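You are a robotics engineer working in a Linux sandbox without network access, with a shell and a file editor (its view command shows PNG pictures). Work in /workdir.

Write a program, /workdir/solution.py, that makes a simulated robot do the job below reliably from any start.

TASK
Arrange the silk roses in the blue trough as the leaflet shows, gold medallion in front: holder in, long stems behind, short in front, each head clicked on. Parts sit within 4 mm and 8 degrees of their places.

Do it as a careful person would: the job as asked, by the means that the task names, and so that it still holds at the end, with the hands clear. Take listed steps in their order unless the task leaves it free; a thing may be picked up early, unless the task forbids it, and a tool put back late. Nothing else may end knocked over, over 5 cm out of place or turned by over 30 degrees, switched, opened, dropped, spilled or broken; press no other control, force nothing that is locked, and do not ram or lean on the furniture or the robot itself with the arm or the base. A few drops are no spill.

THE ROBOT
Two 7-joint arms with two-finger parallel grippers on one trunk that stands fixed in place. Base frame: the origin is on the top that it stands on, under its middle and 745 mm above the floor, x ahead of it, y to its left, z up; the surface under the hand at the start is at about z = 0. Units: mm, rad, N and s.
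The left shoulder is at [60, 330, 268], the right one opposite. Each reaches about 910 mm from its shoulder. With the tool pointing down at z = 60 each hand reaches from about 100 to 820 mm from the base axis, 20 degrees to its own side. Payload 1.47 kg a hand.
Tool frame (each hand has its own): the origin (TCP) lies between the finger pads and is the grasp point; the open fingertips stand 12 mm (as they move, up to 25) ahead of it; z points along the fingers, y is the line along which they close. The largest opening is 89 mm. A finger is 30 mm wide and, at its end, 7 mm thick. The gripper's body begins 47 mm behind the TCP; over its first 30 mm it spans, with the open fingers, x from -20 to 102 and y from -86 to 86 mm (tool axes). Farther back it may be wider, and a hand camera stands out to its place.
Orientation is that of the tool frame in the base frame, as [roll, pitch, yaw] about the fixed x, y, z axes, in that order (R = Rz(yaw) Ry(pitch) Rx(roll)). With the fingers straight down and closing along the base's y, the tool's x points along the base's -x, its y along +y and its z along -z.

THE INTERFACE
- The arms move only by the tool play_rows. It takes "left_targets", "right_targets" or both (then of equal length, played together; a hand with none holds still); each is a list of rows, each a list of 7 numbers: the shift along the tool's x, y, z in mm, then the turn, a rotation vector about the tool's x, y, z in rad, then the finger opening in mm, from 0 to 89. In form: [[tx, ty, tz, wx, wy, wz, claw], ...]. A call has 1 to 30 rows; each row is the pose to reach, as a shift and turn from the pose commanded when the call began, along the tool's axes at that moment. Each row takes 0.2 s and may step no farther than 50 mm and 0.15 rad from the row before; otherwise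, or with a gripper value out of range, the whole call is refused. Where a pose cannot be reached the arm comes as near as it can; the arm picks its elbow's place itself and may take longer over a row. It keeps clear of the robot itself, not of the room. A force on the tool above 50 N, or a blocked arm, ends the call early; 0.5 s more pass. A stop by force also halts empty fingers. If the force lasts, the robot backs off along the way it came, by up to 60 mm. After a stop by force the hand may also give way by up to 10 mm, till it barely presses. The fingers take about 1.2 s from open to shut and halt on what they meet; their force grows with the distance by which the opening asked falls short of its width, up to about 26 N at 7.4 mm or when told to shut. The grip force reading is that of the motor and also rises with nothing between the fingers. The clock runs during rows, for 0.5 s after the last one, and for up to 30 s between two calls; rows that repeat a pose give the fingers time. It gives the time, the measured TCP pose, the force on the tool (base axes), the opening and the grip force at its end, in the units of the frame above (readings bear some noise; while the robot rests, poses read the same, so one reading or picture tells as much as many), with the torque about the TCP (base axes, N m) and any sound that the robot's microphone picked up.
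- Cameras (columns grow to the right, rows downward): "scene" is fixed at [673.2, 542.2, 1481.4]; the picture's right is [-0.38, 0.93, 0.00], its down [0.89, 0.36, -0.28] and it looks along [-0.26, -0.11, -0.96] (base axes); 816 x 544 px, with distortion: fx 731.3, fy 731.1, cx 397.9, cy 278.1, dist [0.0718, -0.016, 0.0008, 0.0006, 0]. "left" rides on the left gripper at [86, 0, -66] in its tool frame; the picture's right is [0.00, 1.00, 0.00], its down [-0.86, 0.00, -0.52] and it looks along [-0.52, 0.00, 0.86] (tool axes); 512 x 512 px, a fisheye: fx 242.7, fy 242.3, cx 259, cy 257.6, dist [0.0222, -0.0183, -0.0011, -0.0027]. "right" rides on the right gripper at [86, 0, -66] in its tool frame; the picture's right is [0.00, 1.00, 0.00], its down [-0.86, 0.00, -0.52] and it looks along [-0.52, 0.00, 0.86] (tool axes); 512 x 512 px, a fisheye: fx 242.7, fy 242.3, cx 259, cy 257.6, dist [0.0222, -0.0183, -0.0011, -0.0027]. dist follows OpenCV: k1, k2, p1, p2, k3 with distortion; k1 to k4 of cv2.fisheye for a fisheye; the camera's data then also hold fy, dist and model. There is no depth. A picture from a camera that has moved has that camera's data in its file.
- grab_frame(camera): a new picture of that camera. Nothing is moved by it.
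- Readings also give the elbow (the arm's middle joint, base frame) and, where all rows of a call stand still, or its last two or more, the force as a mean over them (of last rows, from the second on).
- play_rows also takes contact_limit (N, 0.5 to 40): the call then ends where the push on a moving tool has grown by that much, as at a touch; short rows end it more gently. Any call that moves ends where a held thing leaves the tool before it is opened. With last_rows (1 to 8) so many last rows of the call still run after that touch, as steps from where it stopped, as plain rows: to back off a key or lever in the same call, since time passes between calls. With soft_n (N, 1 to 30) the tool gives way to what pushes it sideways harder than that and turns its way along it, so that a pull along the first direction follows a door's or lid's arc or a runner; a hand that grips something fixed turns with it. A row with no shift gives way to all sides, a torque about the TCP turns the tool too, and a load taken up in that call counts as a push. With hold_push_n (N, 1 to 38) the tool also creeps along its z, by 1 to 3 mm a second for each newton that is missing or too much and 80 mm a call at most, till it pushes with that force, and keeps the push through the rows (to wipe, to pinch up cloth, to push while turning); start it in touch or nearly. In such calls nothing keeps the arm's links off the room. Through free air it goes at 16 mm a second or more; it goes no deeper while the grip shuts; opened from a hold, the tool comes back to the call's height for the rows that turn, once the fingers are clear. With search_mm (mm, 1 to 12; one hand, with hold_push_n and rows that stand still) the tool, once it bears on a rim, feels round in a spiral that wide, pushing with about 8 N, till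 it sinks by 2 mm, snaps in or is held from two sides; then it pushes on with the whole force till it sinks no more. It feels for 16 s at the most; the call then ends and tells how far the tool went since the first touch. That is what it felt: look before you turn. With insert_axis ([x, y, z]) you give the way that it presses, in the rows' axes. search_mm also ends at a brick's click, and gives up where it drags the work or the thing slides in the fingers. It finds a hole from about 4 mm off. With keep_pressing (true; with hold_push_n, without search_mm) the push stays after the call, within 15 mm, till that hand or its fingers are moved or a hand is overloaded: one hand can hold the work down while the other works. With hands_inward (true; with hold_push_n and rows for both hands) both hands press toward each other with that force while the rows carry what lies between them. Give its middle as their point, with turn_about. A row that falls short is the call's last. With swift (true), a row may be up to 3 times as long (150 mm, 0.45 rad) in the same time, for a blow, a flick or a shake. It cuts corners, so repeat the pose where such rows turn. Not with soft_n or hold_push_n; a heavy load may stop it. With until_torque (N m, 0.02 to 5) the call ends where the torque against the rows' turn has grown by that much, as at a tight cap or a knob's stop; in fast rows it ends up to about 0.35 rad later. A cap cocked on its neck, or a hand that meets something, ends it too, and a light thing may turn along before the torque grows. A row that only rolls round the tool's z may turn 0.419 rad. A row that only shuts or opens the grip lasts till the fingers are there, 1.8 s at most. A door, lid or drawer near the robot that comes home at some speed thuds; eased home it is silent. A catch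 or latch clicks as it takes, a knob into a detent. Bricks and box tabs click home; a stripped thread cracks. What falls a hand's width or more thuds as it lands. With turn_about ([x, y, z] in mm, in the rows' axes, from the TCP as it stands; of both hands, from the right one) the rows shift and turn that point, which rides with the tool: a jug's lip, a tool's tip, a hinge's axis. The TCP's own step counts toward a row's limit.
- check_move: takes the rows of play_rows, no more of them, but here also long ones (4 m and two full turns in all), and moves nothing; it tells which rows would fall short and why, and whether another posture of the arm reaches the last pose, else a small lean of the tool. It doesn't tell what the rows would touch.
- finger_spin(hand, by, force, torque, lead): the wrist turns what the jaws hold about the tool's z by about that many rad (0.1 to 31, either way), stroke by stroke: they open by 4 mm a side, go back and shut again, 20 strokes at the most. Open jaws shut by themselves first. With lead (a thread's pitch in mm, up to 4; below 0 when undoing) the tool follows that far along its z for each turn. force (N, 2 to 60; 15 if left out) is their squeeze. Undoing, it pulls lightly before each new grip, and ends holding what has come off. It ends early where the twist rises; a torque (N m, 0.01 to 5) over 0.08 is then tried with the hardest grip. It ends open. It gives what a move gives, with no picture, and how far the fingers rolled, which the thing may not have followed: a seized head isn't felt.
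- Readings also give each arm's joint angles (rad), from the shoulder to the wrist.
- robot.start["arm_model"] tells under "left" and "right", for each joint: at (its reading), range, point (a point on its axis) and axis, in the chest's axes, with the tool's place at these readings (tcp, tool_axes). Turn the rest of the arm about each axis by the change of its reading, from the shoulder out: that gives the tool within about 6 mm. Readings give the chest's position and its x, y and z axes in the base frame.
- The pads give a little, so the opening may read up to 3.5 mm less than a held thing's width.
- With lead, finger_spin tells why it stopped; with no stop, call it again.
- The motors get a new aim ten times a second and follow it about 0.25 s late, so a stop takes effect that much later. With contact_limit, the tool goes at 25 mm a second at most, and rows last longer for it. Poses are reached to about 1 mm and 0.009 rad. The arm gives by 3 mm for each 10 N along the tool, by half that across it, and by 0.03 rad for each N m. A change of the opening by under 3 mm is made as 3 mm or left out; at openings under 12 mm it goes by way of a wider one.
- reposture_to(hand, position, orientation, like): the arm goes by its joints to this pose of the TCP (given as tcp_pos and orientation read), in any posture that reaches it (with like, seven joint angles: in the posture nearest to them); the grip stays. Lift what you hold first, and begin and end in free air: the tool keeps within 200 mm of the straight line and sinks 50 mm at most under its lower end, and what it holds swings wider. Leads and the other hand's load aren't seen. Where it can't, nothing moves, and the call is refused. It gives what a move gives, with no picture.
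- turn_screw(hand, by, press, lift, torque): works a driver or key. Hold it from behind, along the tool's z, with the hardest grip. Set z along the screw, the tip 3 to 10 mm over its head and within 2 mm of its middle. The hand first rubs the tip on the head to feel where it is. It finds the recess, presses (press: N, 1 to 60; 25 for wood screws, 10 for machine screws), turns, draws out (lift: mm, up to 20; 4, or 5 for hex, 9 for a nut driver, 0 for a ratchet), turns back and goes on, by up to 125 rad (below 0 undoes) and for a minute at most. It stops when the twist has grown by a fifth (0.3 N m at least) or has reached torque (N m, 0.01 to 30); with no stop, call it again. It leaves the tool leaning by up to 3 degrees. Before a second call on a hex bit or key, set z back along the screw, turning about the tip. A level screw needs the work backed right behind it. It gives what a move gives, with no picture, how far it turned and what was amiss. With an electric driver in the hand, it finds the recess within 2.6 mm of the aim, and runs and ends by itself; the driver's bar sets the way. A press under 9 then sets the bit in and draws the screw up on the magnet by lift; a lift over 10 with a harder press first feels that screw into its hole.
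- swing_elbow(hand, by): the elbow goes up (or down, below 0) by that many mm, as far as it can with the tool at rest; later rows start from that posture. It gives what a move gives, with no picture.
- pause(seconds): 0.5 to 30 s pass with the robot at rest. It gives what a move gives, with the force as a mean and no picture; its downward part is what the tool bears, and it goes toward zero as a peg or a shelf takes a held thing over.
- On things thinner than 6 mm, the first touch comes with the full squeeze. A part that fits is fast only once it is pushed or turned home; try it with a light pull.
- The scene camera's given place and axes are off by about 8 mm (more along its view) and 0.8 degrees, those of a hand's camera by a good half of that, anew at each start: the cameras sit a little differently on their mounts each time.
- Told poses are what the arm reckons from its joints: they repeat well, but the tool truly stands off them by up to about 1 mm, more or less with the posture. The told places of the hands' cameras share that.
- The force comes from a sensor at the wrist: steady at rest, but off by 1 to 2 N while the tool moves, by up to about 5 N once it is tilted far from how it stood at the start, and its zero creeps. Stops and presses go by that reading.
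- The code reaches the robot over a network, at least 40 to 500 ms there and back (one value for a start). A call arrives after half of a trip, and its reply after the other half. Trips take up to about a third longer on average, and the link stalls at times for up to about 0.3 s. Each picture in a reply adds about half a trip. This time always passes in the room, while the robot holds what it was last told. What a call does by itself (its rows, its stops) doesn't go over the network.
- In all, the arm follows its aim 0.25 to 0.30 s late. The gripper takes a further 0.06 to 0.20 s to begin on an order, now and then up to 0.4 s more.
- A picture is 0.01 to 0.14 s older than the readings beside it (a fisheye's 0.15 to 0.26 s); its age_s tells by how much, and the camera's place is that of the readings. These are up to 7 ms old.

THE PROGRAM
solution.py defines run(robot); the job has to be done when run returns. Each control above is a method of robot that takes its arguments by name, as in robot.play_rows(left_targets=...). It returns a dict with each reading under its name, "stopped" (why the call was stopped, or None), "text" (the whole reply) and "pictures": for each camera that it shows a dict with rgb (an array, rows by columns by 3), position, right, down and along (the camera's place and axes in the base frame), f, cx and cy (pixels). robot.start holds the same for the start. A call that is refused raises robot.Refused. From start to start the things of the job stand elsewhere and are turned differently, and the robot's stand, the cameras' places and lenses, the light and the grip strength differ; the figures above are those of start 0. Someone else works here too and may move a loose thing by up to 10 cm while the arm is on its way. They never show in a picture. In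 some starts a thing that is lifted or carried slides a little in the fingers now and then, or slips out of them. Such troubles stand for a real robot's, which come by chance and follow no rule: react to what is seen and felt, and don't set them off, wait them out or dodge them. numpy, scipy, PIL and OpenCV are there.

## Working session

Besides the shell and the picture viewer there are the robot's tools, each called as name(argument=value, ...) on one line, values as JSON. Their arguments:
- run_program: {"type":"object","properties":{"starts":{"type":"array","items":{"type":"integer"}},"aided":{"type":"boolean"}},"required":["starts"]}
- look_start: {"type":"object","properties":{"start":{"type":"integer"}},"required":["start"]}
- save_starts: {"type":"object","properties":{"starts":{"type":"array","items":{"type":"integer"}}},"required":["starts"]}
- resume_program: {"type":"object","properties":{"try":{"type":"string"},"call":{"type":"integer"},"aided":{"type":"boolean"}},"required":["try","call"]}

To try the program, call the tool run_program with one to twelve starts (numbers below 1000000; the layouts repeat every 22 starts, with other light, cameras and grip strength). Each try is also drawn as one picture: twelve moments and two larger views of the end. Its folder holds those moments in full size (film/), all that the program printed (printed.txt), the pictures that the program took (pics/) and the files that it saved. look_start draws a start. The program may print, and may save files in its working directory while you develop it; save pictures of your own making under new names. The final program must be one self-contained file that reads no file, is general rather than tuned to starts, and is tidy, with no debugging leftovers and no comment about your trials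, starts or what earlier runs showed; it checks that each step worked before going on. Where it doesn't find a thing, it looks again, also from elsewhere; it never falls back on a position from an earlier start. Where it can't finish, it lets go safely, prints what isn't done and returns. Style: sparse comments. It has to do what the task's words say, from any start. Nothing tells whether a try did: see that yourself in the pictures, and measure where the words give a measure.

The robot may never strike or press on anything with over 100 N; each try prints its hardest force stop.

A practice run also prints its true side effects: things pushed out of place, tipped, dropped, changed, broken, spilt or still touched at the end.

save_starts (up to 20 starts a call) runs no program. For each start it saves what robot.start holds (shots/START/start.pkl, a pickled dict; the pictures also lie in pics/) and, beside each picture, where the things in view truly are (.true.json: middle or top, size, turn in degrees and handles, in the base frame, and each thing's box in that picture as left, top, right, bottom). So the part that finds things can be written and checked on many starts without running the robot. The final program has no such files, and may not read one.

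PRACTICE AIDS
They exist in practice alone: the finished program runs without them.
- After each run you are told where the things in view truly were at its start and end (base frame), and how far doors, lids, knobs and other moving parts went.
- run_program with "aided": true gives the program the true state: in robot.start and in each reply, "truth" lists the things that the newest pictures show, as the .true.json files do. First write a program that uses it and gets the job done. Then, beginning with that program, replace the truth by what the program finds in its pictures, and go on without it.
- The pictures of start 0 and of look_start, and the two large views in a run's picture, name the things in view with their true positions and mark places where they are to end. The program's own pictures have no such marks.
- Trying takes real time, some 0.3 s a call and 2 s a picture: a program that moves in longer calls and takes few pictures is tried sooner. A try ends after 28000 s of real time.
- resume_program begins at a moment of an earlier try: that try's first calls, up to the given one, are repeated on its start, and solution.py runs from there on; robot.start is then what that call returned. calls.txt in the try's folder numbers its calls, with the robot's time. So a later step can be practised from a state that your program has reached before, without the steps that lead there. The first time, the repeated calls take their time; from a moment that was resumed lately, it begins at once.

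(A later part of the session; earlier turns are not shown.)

View /workdir/v/leaf.png

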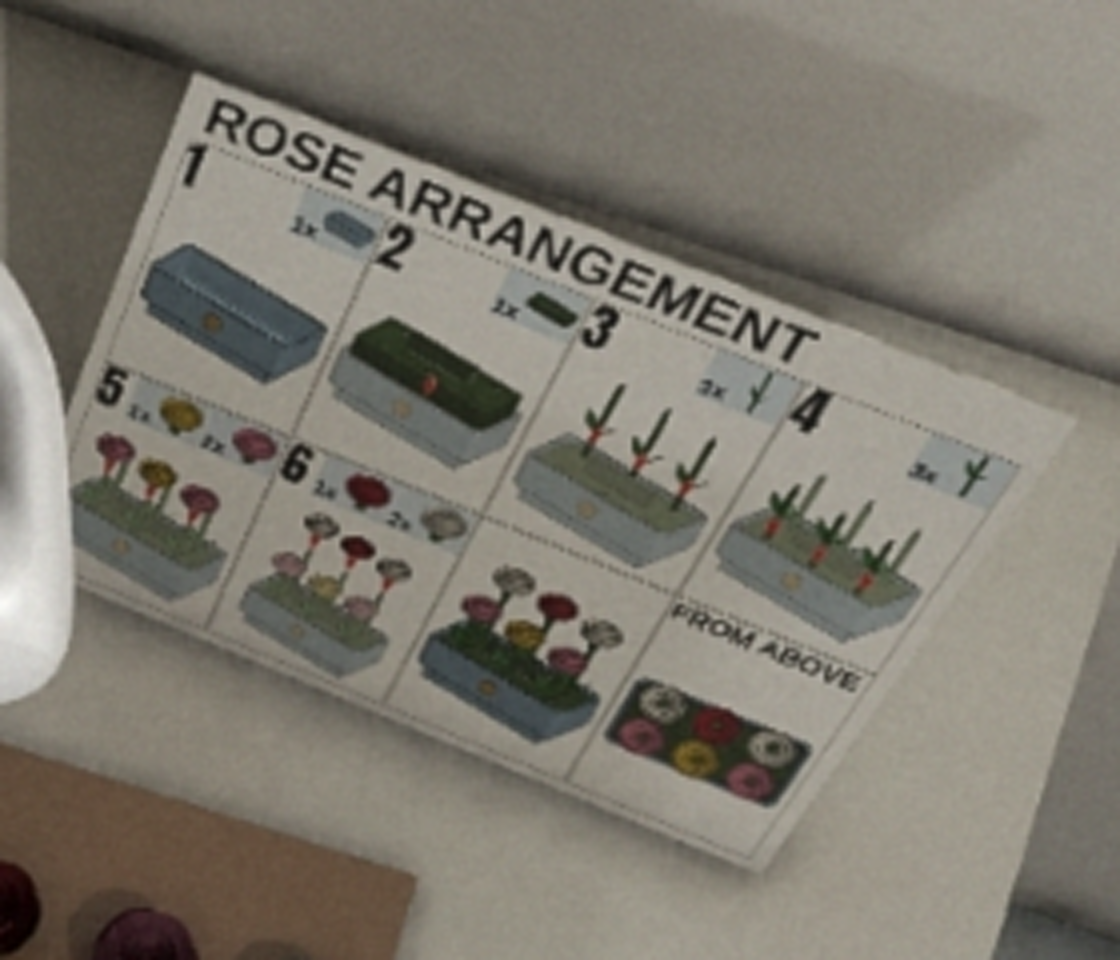

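View /workdir/v/m0.png

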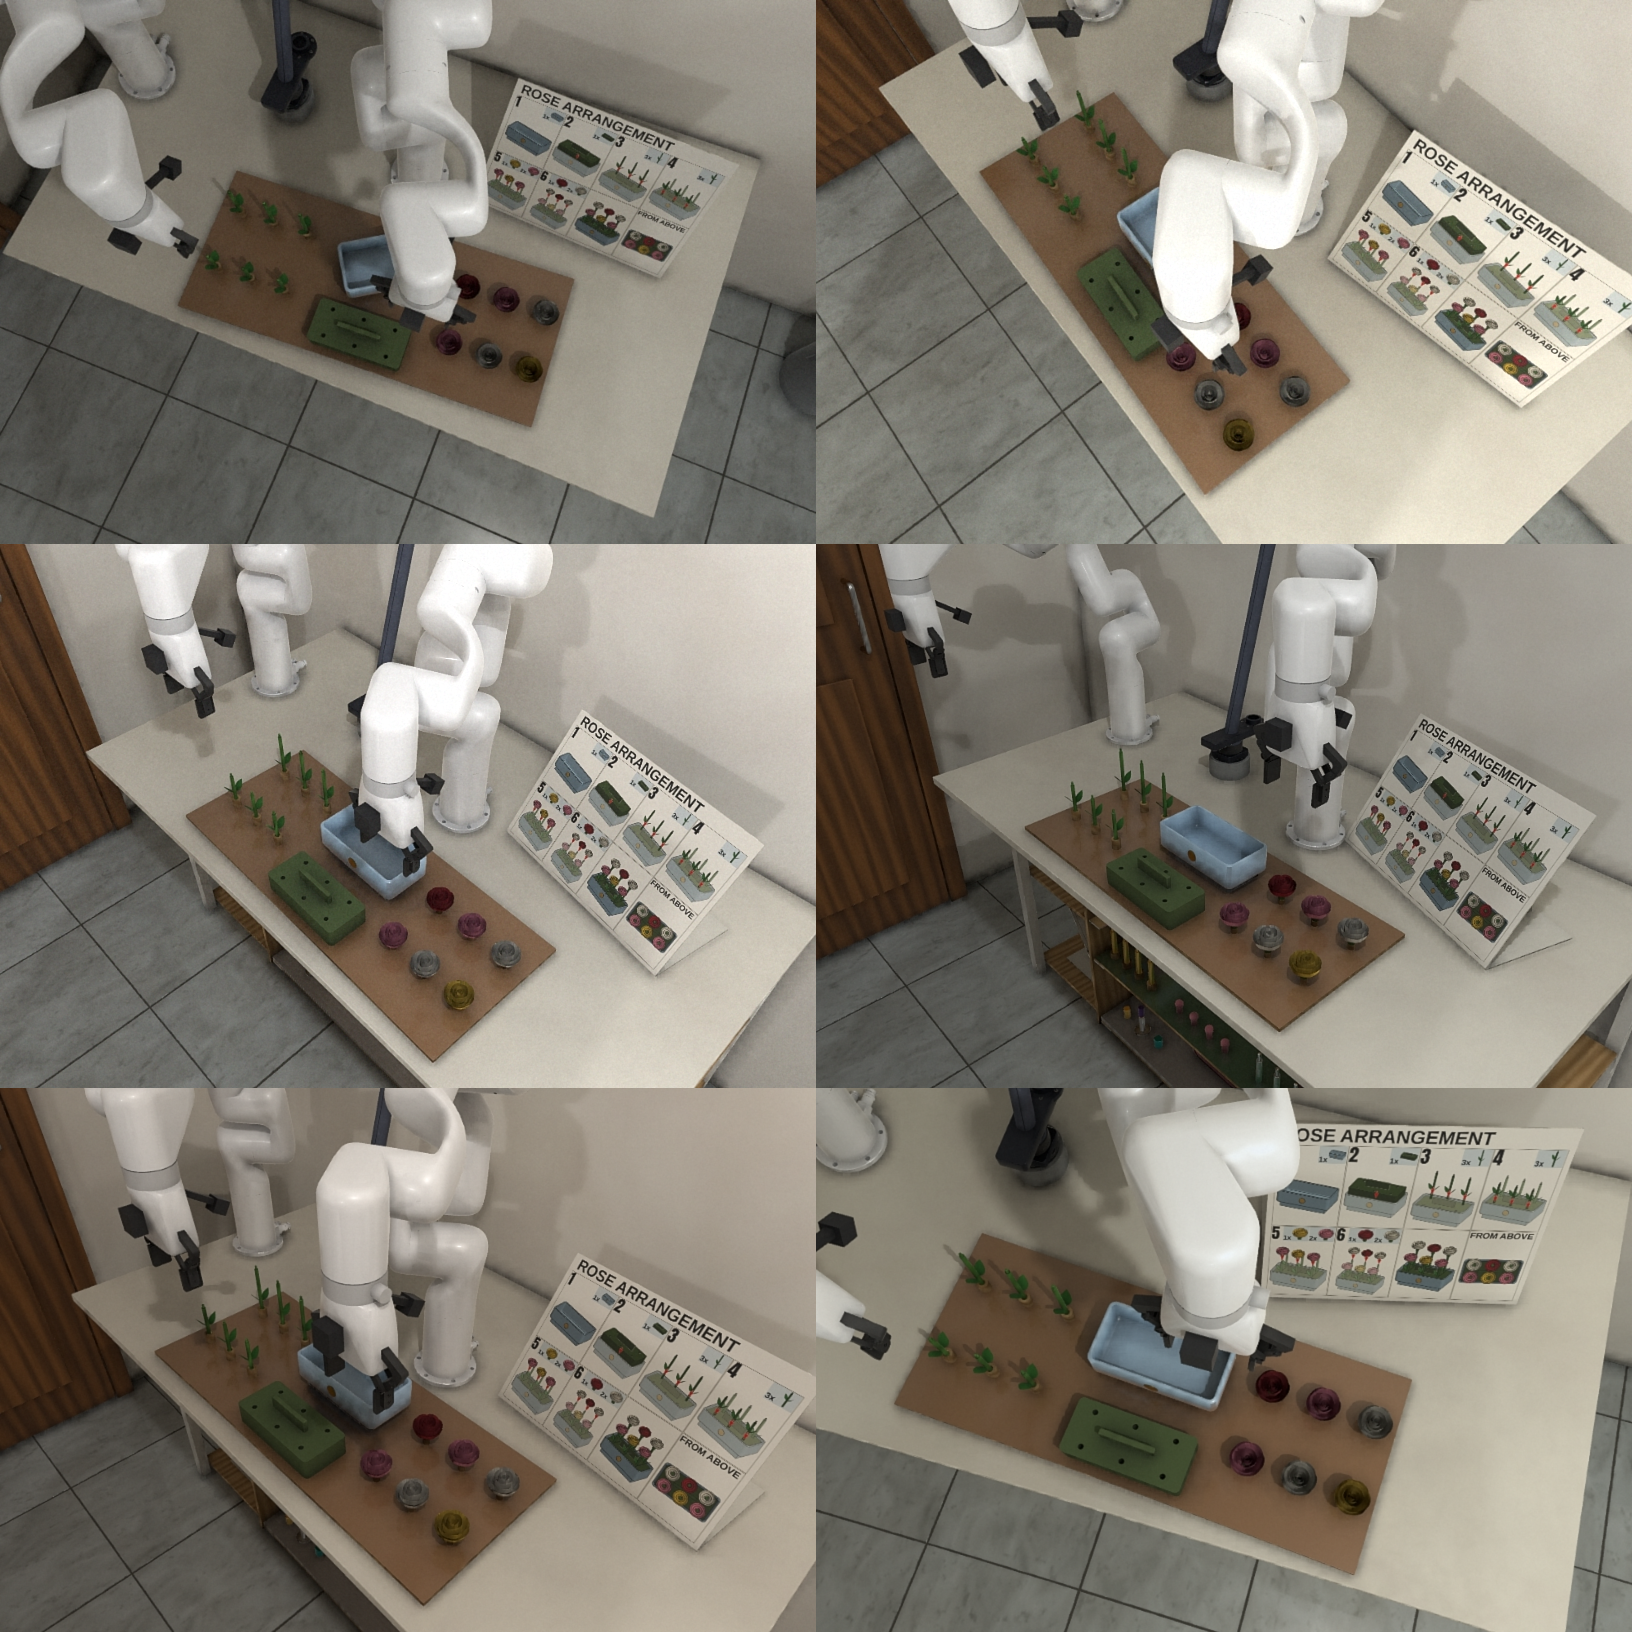

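View /workdir/v/m1.png

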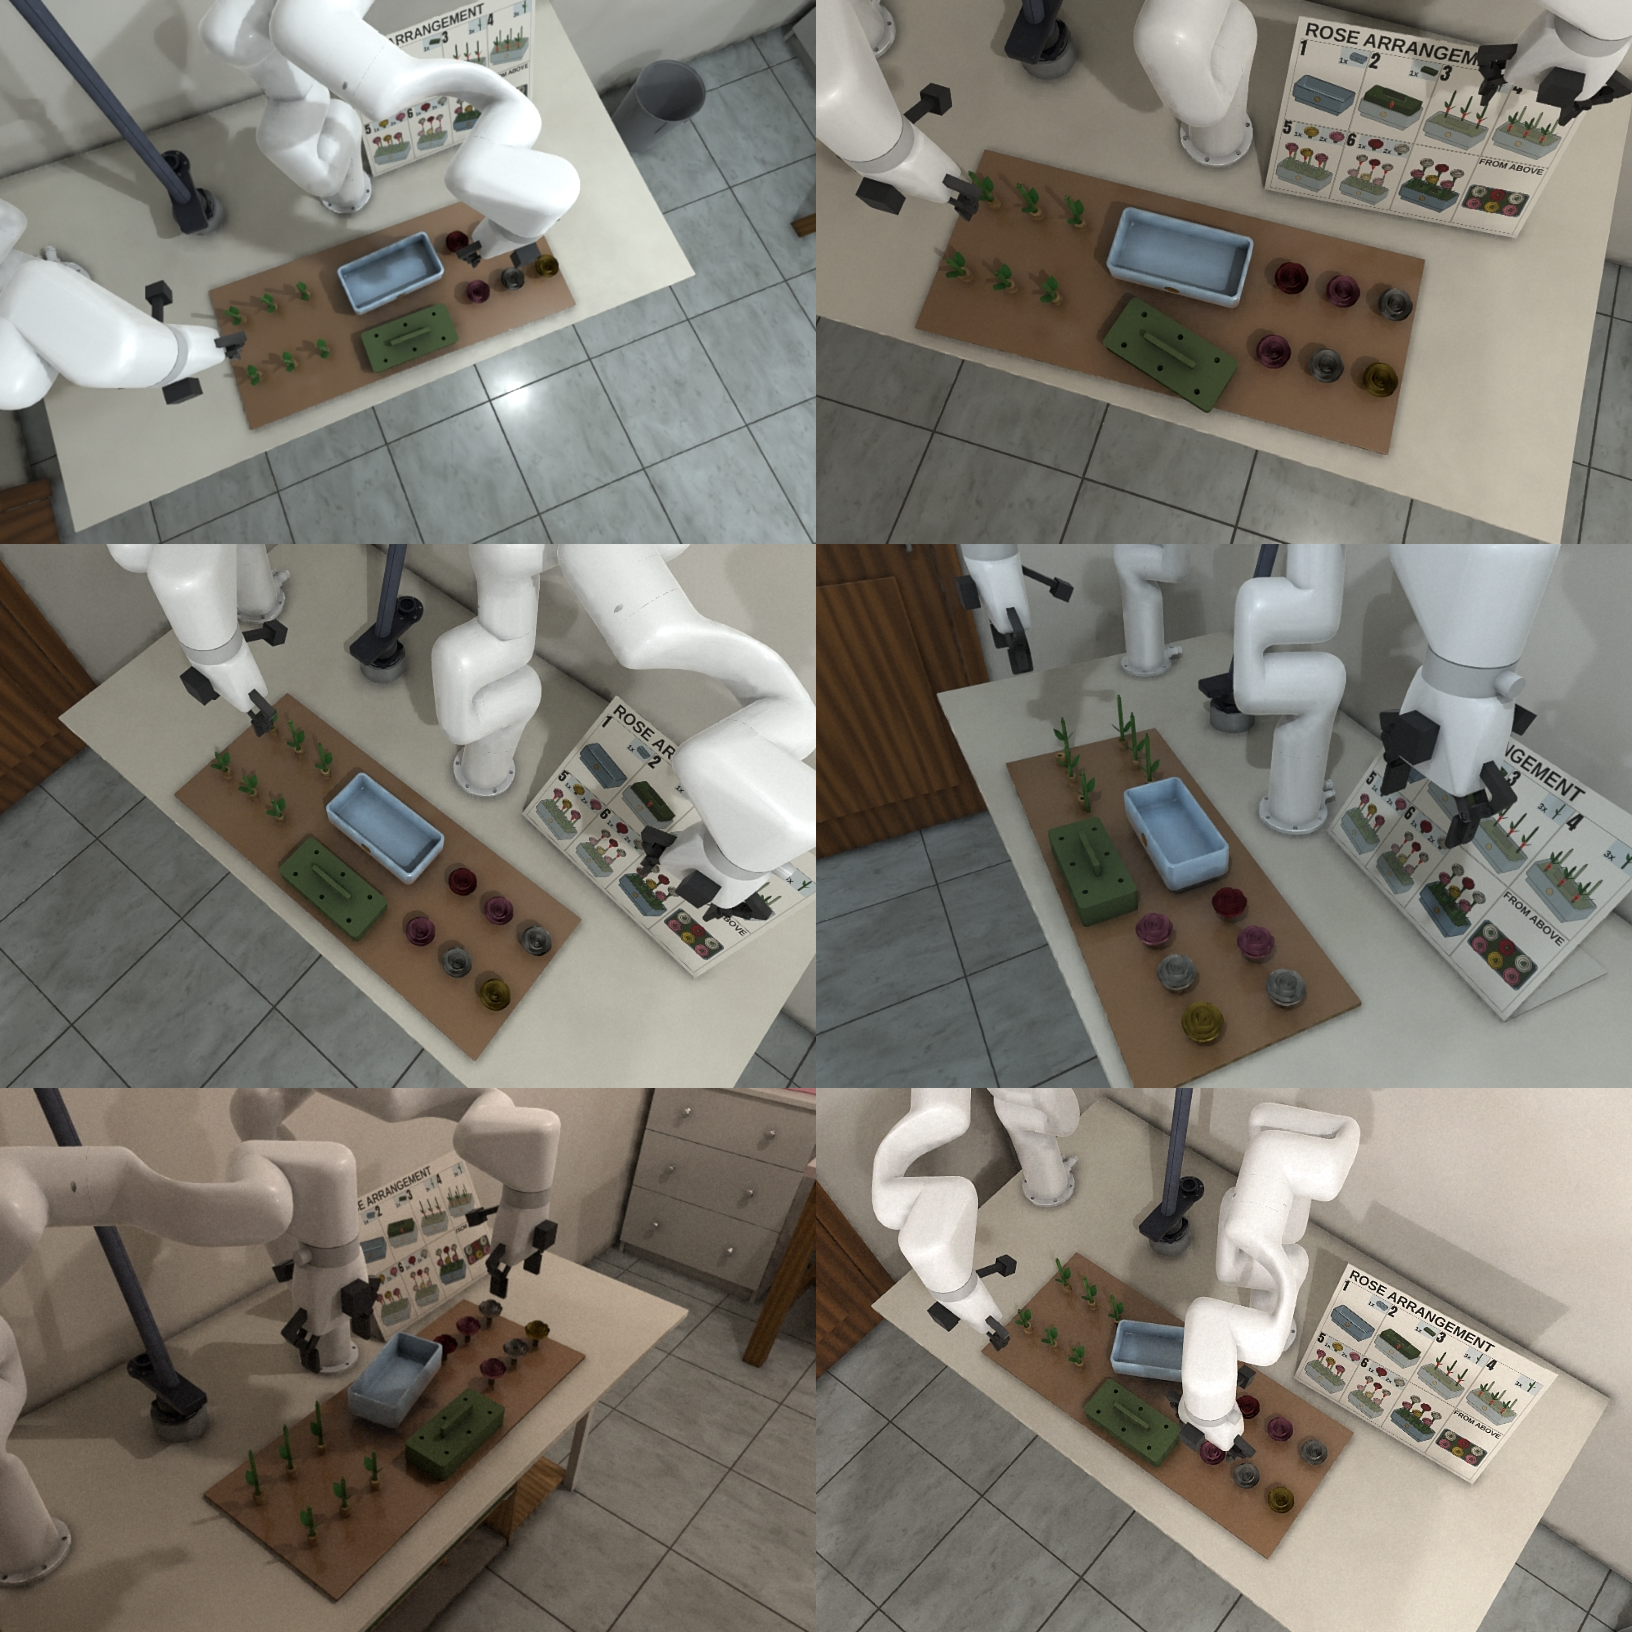

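```bash
cd /workdir; python3 -c "
import json,pickle
for i in range(20):
    t={}
    for c in ['scene','left','right']:
        for th in json.load(open(f'shots/{i}/pics/000_{c}.true.json'))['things']:
            t[(th['name'],tuple(th['centre']))]=th
    d=pickle.load(open(f'shots/{i}/start.pkl','rb'))
    print(i,d['left_tcp_pos'],d['left_orientation'],d['right_tcp_pos'],d['right_orientation'],d['pictures']['scene']['position'], d['chest position'])
    s=''
    for k,th in t.items():
        if 'rose' in k[0]: s+=f\"{k[0].split()[0][:3]}{int(k[1][0]),int(k[1][1])} \"
        else: print('   ',k,th['yaw'],th['size'],th['foot_top_z'])
    print('    ',s)
"
```

```text
0 [408.8, 464.4, 326.0] [-3.141, 0.0, 3.14] [461.8, 28.7, 352.2] [-3.141, 0.0, 3.142] [ 673.2  542.2 1481.4] [-0.0, -0.1, 267.9]
    ('blue flower trough', (280.0, 357.0, 47.0)) 123.0 [210.0, 105.0, 76.0] [9.0, 85.0]
    ('green stem holder', (439.0, 349.0, 43.0)) 93.0 [194.0, 89.0, 68.0] [9.0, 77.0]
    ('brown work board', (339.0, 344.0, 16.0)) 93.0 [760.0, 320.0, 31.0] [0.0, 31.0]
     lon(286, 11) lon(282, 86) lon(279, 161) sho(416, 17) sho(412, 92) sho(408, 167) whi(386, 604) red(270, 516) whi(262, 679) pin(390, 522) yel(382, 686) pin(266, 598) 
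1 [409.0, 493.0, 325.5] [-3.14, 0.0, -3.141] [385.1, 69.5, 356.3] [-3.141, 0.0, -3.142] [ 538.1  679.  1147.9] [-0.0, -0.1, 267.9]
    ('blue flower trough', (306.0, 272.0, 47.0)) 88.0 [210.0, 105.0, 76.0] [9.0, 85.0]
    ('green stem holder', (434.0, 297.0, 43.0)) -93.0 [194.0, 89.0, 68.0] [9.0, 77.0]
    ('brown work board', (350.0, 270.0, 16.0)) 88.0 [760.0, 320.0, 31.0] [0.0, 31.0]
     lon(267, -57) lon(270, 18) lon(273, 93) sho(397, -62) sho(400, 13) sho(403, 88) whi(421, 524) red(298, 447) whi(305, 611) pin(418, 442) yel(425, 606) pin(301, 529) 
2 [421.5, 482.9, 286.5] [-3.142, 0.0, -3.142] [462.2, 9.6, 346.0] [-3.141, 0.0, -3.142] [ 954.6 1030.3 1152.2] [0.1, -0.3, 267.9]
    ('blue flower trough', (305.0, 311.0, 47.0)) 89.0 [210.0, 105.0, 76.0] [9.0, 85.0]
    ('green stem holder', (450.0, 308.0, 43.0)) 89.0 [194.0, 89.0, 68.0] [9.0, 77.0]
    ('brown work board', (350.0, 310.0, 16.0)) 89.0 [760.0, 320.0, 31.0] [0.0, 31.0]
     lon(272, -18) lon(274, 57) lon(276, 132) sho(402, -21) sho(404, 54) sho(406, 129) whi(416, 566) red(295, 487) whi(299, 651) pin(414, 484) yel(419, 648) pin(297, 569) 
3 [367.4, 525.2, 322.9] [-3.141, 0.0, 3.141] [549.8, -329.9, 322.9] [-3.141, 0.0, 3.14] [1108.7 1150.4  870.1] [0.1, -0.1, 268.0]
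    ('blue flower trough', (307.0, 272.0, 47.0)) 89.0 [210.0, 105.0, 76.0] [9.0, 85.0]
    ('green stem holder', (452.0, 270.0, 43.0)) 89.0 [194.0, 89.0, 68.0] [9.0, 77.0]
    ('brown work board', (352.0, 271.0, 16.0)) 89.0 [760.0, 320.0, 31.0] [0.0, 31.0]
     lon(278, -58) lon(279, 17) lon(280, 92) sho(408, -59) sho(409, 16) sho(410, 91) whi(414, 528) red(293, 447) whi(295, 611) pin(413, 446) yel(415, 610) pin(294, 529) ros(11, 619) 
4 [416.1, 483.5, 277.3] [3.141, 0.0, 3.141] [455.0, 84.3, 281.8] [3.141, 0.0, -3.141] [803.5 951.4 837.9] [-0.0, 0.0, 268.0]
    ('blue flower trough', (257.0, 279.0, 47.0)) 91.0 [210.0, 105.0, 76.0] [9.0, 85.0]
    ('green stem holder', (402.0, 281.0, 43.0)) 91.0 [194.0, 89.0, 68.0] [9.0, 77.0]
    ('brown work board', (302.0, 280.0, 16.0)) 91.0 [760.0, 320.0, 31.0] [0.0, 31.0]
     lon(236, -51) lon(235, 24) lon(234, 99) sho(366, -50) sho(365, 25) sho(364, 100) whi(360, 537) red(240, 454) whi(239, 618) pin(360, 455) yel(359, 619) pin(240, 536) 
5 [364.3, 428.7, 372.2] [-3.142, 0.0, 3.14] [462.7, 13.1, 344.6] [3.141, 0.004, 3.138] [ 613.7  503.8 1132.3] [0.0, 0.2, 267.9]
    ('blue flower trough', (303.0, 328.0, 47.0)) 86.0 [210.0, 105.0, 76.0] [9.0, 85.0]
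    ('green stem holder', (448.0, 319.0, 43.0)) 86.0 [194.0, 89.0, 68.0] [9.0, 77.0]
    ('brown work board', (348.0, 325.0, 16.0)) 86.0 [760.0, 320.0, 31.0] [0.0, 31.0]
     lon(257, 0) lon(261, 75) lon(266, 150) sho(386, -8) sho(391, 67) sho(396, 142) whi(425, 578) red(299, 504) whi(310, 667) pin(419, 496) yel(430, 660) pin(305, 586) 
6 [382.7, 513.4, 307.5] [-3.14, -0.002, 3.141] [391.1, 15.1, 368.0] [-3.142, 0.0, 3.142] [ 537.8  258.  1140.8] [0.1, 0.1, 268.0]
    ('blue flower trough', (304.0, 350.0, 47.0)) 93.0 [210.0, 105.0, 76.0] [9.0, 85.0]
    ('green stem holder', (446.0, 337.0, 43.0)) 89.0 [194.0, 89.0, 68.0] [9.0, 77.0]
    ('brown work board', (346.0, 339.0, 16.0)) 89.0 [760.0, 320.0, 31.0] [0.0, 31.0]
     lon(270, 11) lon(271, 86) lon(273, 161) sho(400, 8) sho(401, 83) sho(403, 158) whi(412, 595) red(290, 515) whi(293, 679) pin(410, 513) yel(413, 677) pin(292, 597) 
7 [68.3, 730.4, 326.1] [3.14, 0.0, -3.141] [388.0, 55.4, 283.5] [3.142, 0.0, 3.14] [ 612.3  488.6 1118.4] [0.0, -0.2, 268.2]
    ('blue flower trough', (309.0, 347.0, 47.0)) 92.0 [210.0, 105.0, 76.0] [9.0, 85.0]
    ('green stem holder', (455.0, 376.0, 43.0)) -105.0 [194.0, 89.0, 68.0] [9.0, 77.0]
    ('brown work board', (354.0, 349.0, 16.0)) 92.0 [760.0, 320.0, 31.0] [0.0, 31.0]
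     lon(296, 16) lon(293, 91) lon(290, 166) sho(426, 21) sho(423, 96) sho(420, 171) whi(405, 608) red(288, 521) whi(283, 685) pin(408, 526) yel(403, 689) pin(285, 603) ros(23, 639) 
8 [186.8, 709.5, 319.3] [-3.14, 0.0, 3.14] [385.8, 65.5, 342.8] [3.141, 0.0, 3.138] [ 620.8  584.2 1119.5] [0.1, -0.0, 267.8]
    ('blue flower trough', (307.0, 278.0, 47.0)) 90.0 [210.0, 105.0, 76.0] [9.0, 85.0]
    ('green stem holder', (452.0, 278.0, 43.0)) 90.0 [194.0, 89.0, 68.0] [9.0, 77.0]
    ('brown work board', (352.0, 278.0, 16.0)) 90.0 [760.0, 320.0, 31.0] [0.0, 31.0]
     lon(283, -52) lon(283, 23) lon(283, 98) sho(413, -52) sho(413, 23) sho(413, 98) whi(411, 535) red(291, 453) whi(291, 617) pin(411, 453) yel(411, 617) pin(291, 535) ros(23, 669) 
9 [187.1, 709.8, 337.0] [-3.141, -0.002, 3.138] [455.4, 82.3, 300.3] [3.141, 0.0, 3.142] [ 649.6 1074.3  776.8] [0.1, -0.0, 268.0]
    ('blue flower trough', (303.0, 331.0, 47.0)) 87.0 [210.0, 105.0, 76.0] [9.0, 85.0]
    ('green stem holder', (448.0, 323.0, 43.0)) 87.0 [194.0, 89.0, 68.0] [9.0, 77.0]
    ('brown work board', (348.0, 328.0, 16.0)) 87.0 [760.0, 320.0, 31.0] [0.0, 31.0]
     lon(260, 3) lon(264, 77) lon(268, 152) sho(370, -21) sho(394, 70) sho(396, 161) whi(422, 582) red(298, 506) whi(307, 670) pin(418, 500) yel(427, 663) pin(302, 588) ros(-47, 619) 
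10 [419.1, 454.0, 301.0] [3.139, 0.002, 3.142] [386.1, 64.4, 366.0] [3.141, 0.0, 3.142] [ 983.3 -471.  1003.4] [0.0, -0.1, 267.8]
    ('blue flower trough', (257.0, 328.0, 47.0)) -75.0 [210.0, 105.0, 76.0] [9.0, 85.0]
    ('green stem holder', (421.0, 311.0, 43.0)) 92.0 [194.0, 89.0, 68.0] [9.0, 77.0]
    ('brown work board', (321.0, 307.0, 16.0)) 92.0 [760.0, 320.0, 31.0] [0.0, 31.0]
     lon(262, -25) lon(260, 50) lon(257, 125) sho(392, -20) sho(390, 55) sho(387, 130) whi(372, 566) red(255, 480) whi(249, 644) pin(374, 484) yel(369, 648) pin(252, 562) 
11 [422.8, 442.4, 303.1] [3.141, 0.0, 3.14] [505.6, 2.1, 316.3] [-3.141, -0.002, -3.142] [ 743.7  685.  1454.1] [0.1, 0.1, 267.9]
    ('blue flower trough', (263.0, 199.0, 47.0)) -61.0 [210.0, 105.0, 76.0] [9.0, 85.0]
    ('green stem holder', (418.0, 238.0, 43.0)) 91.0 [194.0, 89.0, 68.0] [9.0, 77.0]
    ('brown work board', (318.0, 237.0, 16.0)) 91.0 [760.0, 320.0, 31.0] [0.0, 31.0]
     lon(254, -95) lon(253, -20) lon(252, 55) sho(384, -92) sho(383, -17) sho(382, 58) whi(373, 495) red(255, 410) whi(252, 574) pin(375, 413) yel(372, 577) pin(253, 492) 
12 [361.1, 556.0, 374.9] [-3.142, 0.0, -3.141] [462.0, 29.1, 273.5] [3.142, 0.0, 3.142] [ 834.   327.8 1450.4] [0.0, -0.2, 268.0]
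    ('blue flower trough', (305.0, 280.0, 47.0)) 90.0 [210.0, 105.0, 76.0] [9.0, 85.0]
    ('green stem holder', (450.0, 279.0, 43.0)) 90.0 [194.0, 89.0, 68.0] [9.0, 77.0]
    ('brown work board', (350.0, 279.0, 16.0)) 90.0 [760.0, 320.0, 31.0] [0.0, 31.0]
     lon(278, -50) lon(279, 25) lon(279, 100) sho(408, -51) sho(409, 24) sho(409, 99) whi(412, 536) red(291, 455) whi(292, 619) pin(411, 454) yel(412, 618) pin(292, 537) ros(59, 650) 
13 [410.4, 492.2, 284.8] [3.142, 0.0, 3.14] [536.0, 5.8, 266.0] [3.141, 0.0, 3.141] [ 564.   441.8 1167.2] [-0.0, 0.0, 267.9]
    ('blue flower trough', (305.0, 249.0, 47.0)) 86.0 [210.0, 105.0, 76.0] [9.0, 85.0]
    ('green stem holder', (449.0, 241.0, 43.0)) 86.0 [194.0, 89.0, 68.0] [9.0, 77.0]
    ('brown work board', (349.0, 247.0, 16.0)) 86.0 [760.0, 320.0, 31.0] [0.0, 31.0]
     lon(259, -78) lon(264, -3) lon(268, 71) sho(389, -86) sho(394, -11) sho(398, 63) whi(425, 500) red(300, 425) whi(310, 589) pin(420, 418) yel(430, 581) pin(305, 507) 
14 [393.1, 506.1, 317.9] [3.142, 0.0, -3.142] [388.8, 48.4, 290.2] [3.141, 0.0, 3.14] [ 749.6  577.6 1471.1] [-0.0, -0.0, 267.9]
    ('blue flower trough', (311.0, 327.0, 47.0)) 91.0 [210.0, 105.0, 76.0] [9.0, 85.0]
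    ('green stem holder', (456.0, 330.0, 43.0)) 91.0 [194.0, 89.0, 68.0] [9.0, 77.0]
    ('brown work board', (356.0, 328.0, 16.0)) 91.0 [760.0, 320.0, 31.0] [0.0, 31.0]
     lon(281, -21) lon(291, 72) lon(289, 147) sho(422, -1) sho(421, 74) sho(419, 149) whi(411, 586) red(292, 502) whi(289, 666) pin(412, 504) yel(409, 668) pin(291, 584) 
15 [372.7, 551.3, 363.8] [3.141, 0.002, 3.142] [385.7, 67.5, 361.5] [-3.141, 0.002, 3.141] [ 741.8  369.2 1104.5] [-0.1, 0.0, 268.0]
    ('blue flower trough', (287.0, 340.0, 47.0)) -102.0 [210.0, 105.0, 76.0] [9.0, 85.0]
    ('green stem holder', (439.0, 309.0, 43.0)) 87.0 [194.0, 89.0, 68.0] [9.0, 77.0]
    ('brown work board', (339.0, 314.0, 16.0)) 87.0 [760.0, 320.0, 31.0] [0.0, 31.0]
     lon(251, -11) lon(255, 64) lon(259, 138) sho(381, -19) sho(385, 56) sho(389, 131) whi(414, 567) red(289, 492) whi(299, 656) pin(409, 486) yel(419, 649) pin(294, 574) 
16 [186.4, 709.7, 369.0] [3.14, -0.001, 3.14] [462.0, 30.0, 338.0] [3.142, 0.002, 3.141] [ 704.9  253.5 1145.5] [-0.1, -0.1, 267.9]
    ('blue flower trough', (299.0, 312.0, 47.0)) 90.0 [210.0, 105.0, 76.0] [9.0, 85.0]
    ('green stem holder', (444.0, 312.0, 43.0)) 90.0 [194.0, 89.0, 68.0] [9.0, 77.0]
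     lon(276, -18) lon(276, 57) lon(275, 132) sho(471, -80) sho(406, 57) sho(405, 132) whi(403, 569) red(284, 487) whi(283, 651) pin(404, 487) yel(403, 651) pin(283, 569) ros(22, 658) 
17 [372.0, 521.3, 319.3] [3.142, 0.0, 3.138] [454.7, 86.9, 297.7] [-3.142, 0.0, 3.14] [ 769.   429.7 1443.7] [0.2, 0.0, 267.8]
    ('blue flower trough', (307.0, 314.0, 47.0)) 88.0 [210.0, 105.0, 76.0] [9.0, 85.0]
    ('green stem holder', (452.0, 310.0, 43.0)) 88.0 [194.0, 89.0, 68.0] [9.0, 77.0]
    ('brown work board', (352.0, 313.0, 16.0)) 88.0 [760.0, 320.0, 31.0] [0.0, 31.0]
     lon(271, -15) lon(274, 60) lon(276, 135) sho(401, -19) sho(404, 56) sho(406, 131) whi(420, 568) red(297, 490) whi(302, 653) pin(417, 486) yel(422, 650) pin(300, 572) 
18 [377.9, 450.1, 335.1] [3.142, 0.0, 3.14] [457.9, 67.1, 271.4] [-3.142, 0.0, -3.142] [ 603.4  541.  1149.5] [-0.1, -0.0, 268.1]
    ('blue flower trough', (351.0, 300.0, 47.0)) 90.0 [210.0, 105.0, 76.0] [9.0, 85.0]
    ('green stem holder', (496.0, 300.0, 43.0)) 90.0 [194.0, 89.0, 68.0] [9.0, 77.0]
    ('brown work board', (396.0, 300.0, 16.0)) 90.0 [760.0, 320.0, 31.0] [0.0, 31.0]
     lon(327, -30) lon(327, 45) lon(327, 120) sho(440, -48) sho(457, 45) sho(457, 120) whi(456, 557) red(336, 475) whi(336, 639) pin(456, 475) yel(456, 639) pin(336, 557) 
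19 [449.0, 482.0, 351.3] [3.141, 0.0, -3.142] [549.8, -329.7, 216.5] [-3.141, 0.002, 3.141] [ 672.3  281.4 1229.1] [-0.2, -0.0, 268.1]
    ('blue flower trough', (349.0, 191.0, 47.0)) 87.0 [210.0, 105.0, 76.0] [9.0, 85.0]
    ('green stem holder', (494.0, 183.0, 43.0)) 87.0 [194.0, 89.0, 68.0] [9.0, 77.0]
     lon(307, -137) lon(311, -63) lon(315, 12) sho(437, -144) sho(441, -69) sho(445, 6) whi(467, 442) red(343, 366) whi(352, 530) pin(463, 360) yel(472, 524) pin(348, 448) 
```

look_start(start=3)

```text
time_s: 0.0
left_tcp_pos: [367.4, 525.2, 322.9]
left_orientation: [-3.141, 0.0, 3.141]
left_ft_force: [0.0, 0.0, 0.0]
left_moment: [0.0, 0.0, 0.0]
left_finger_gap: 88.8
left_gripper_force: 0.1
left_joint angles: [-0.723, -0.394, 0.127, 2.154, 0.049, 1.381, 2.527]
left_elbow: [15.9, 282.1, 559.1]
right_tcp_pos: [549.8, -329.9, 322.9]
right_orientation: [-3.141, 0.0, 3.14]
right_ft_force: [0.0, 0.0, 0.0]
right_moment: [0.0, 0.0, 0.0]
right_finger_gap: 88.8
right_gripper_force: 0.2
right_joint angles: [1.812, -0.529, -1.47, 1.702, -0.525, 1.508, -2.745]
right_elbow: [145.1, -455.8, 524.0]
chest position: [0.1, -0.1, 268.0]
chest axes: [[1.0, 0.0, 0.0], [0.0, 1.0, 0.0], [0.0, 0.0, 1.0]]
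pictures: runs/002_start3/pics/000_scene.png, runs/002_start3/pics/000_right.png, runs/002_start3/pics/000_left.png
```

View /workdir/runs/002_start3/pics/000_scene.png

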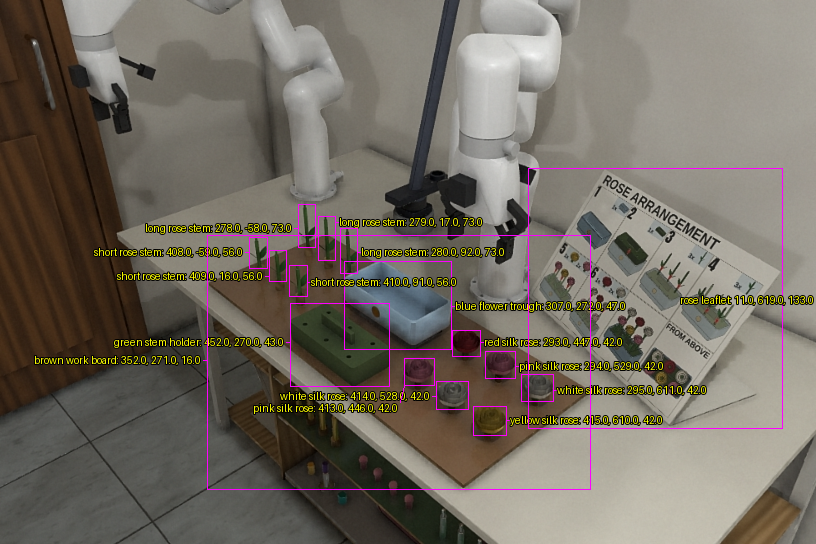

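```bash
cd /workdir; grep -h -o '{"name": "rose[^}]*}' shots/*/pics/*true.json | head; python3 -c "
import cv2,numpy as np
im=cv2.imread('shots/9/pics/000_scene.png')
a=cv2.resize(im[130:544,170:560],None,fx=3,fy=3,interpolation=cv2.INTER_CUBIC)
a=np.clip((a/255.)**0.7*255*1.15,0,255).astype('uint8')
cv2.imwrite('v/a.png',a)
im=cv2.imread('shots/7/pics/000_scene.png')
a=cv2.resize(im[10:250,440:780],None,fx=4,fy=4,interpolation=cv2.INTER_CUBIC)
a=np.clip((a/255.)**0.7*255*1.15,0,255).astype('uint8')
cv2.imwrite('v/b.png',a)
"
```

```text
{"name": "rose leaflet", "centre": [59.0, 650.0, 133.0], "size": [420.0, 193.0, 265.0], "yaw": 88.0, "tilt": 0, "foot_top_z": [0.0, 265.0], "box": [129, -3, 507, 134]}
{"name": "rose leaflet", "centre": [59.0, 650.0, 133.0], "size": [420.0, 193.0, 265.0], "yaw": 88.0, "tilt": 0, "foot_top_z": [0.0, 265.0]}
{"name": "rose leaflet", "centre": [59.0, 650.0, 133.0], "size": [420.0, 193.0, 265.0], "yaw": 88.0, "tilt": 0, "foot_top_z": [0.0, 265.0], "box": [442, 48, 675, 193]}
{"name": "rose leaflet", "centre": [22.0, 658.0, 133.0], "size": [420.0, 193.0, 265.0], "yaw": 97.0, "tilt": 0, "foot_top_z": [0.0, 265.0], "box": [-8, 22, 488, 196]}
{"name": "rose leaflet", "centre": [22.0, 658.0, 133.0], "size": [420.0, 193.0, 265.0], "yaw": 97.0, "tilt": 0, "foot_top_z": [0.0, 265.0], "box": [453, 40, 482, 72]}
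{"name": "rose leaflet", "centre": [22.0, 658.0, 133.0], "size": [420.0, 193.0, 265.0], "yaw": 97.0, "tilt": 0, "foot_top_z": [0.0, 265.0], "box": [408, -4, 645, 175]}
{"name": "rose leaflet", "centre": [11.0, 619.0, 133.0], "size": [420.0, 193.0, 265.0], "yaw": 72.0, "tilt": 0, "foot_top_z": [0.0, 265.0], "box": [138, -4, 506, 127]}
{"name": "rose leaflet", "centre": [11.0, 619.0, 133.0], "size": [420.0, 193.0, 265.0], "yaw": 72.0, "tilt": 0, "foot_top_z": [0.0, 265.0]}
{"name": "rose leaflet", "centre": [11.0, 619.0, 133.0], "size": [420.0, 193.0, 265.0], "yaw": 72.0, "tilt": 0, "foot_top_z": [0.0, 265.0], "box": [528, 168, 782, 428]}
{"name": "rose leaflet", "centre": [23.0, 639.0, 133.0], "size": [420.0, 193.0, 265.0], "yaw": 95.0, "tilt": 0, "foot_top_z": [0.0, 265.0], "box": [-13, 101, 476, 237]}
```

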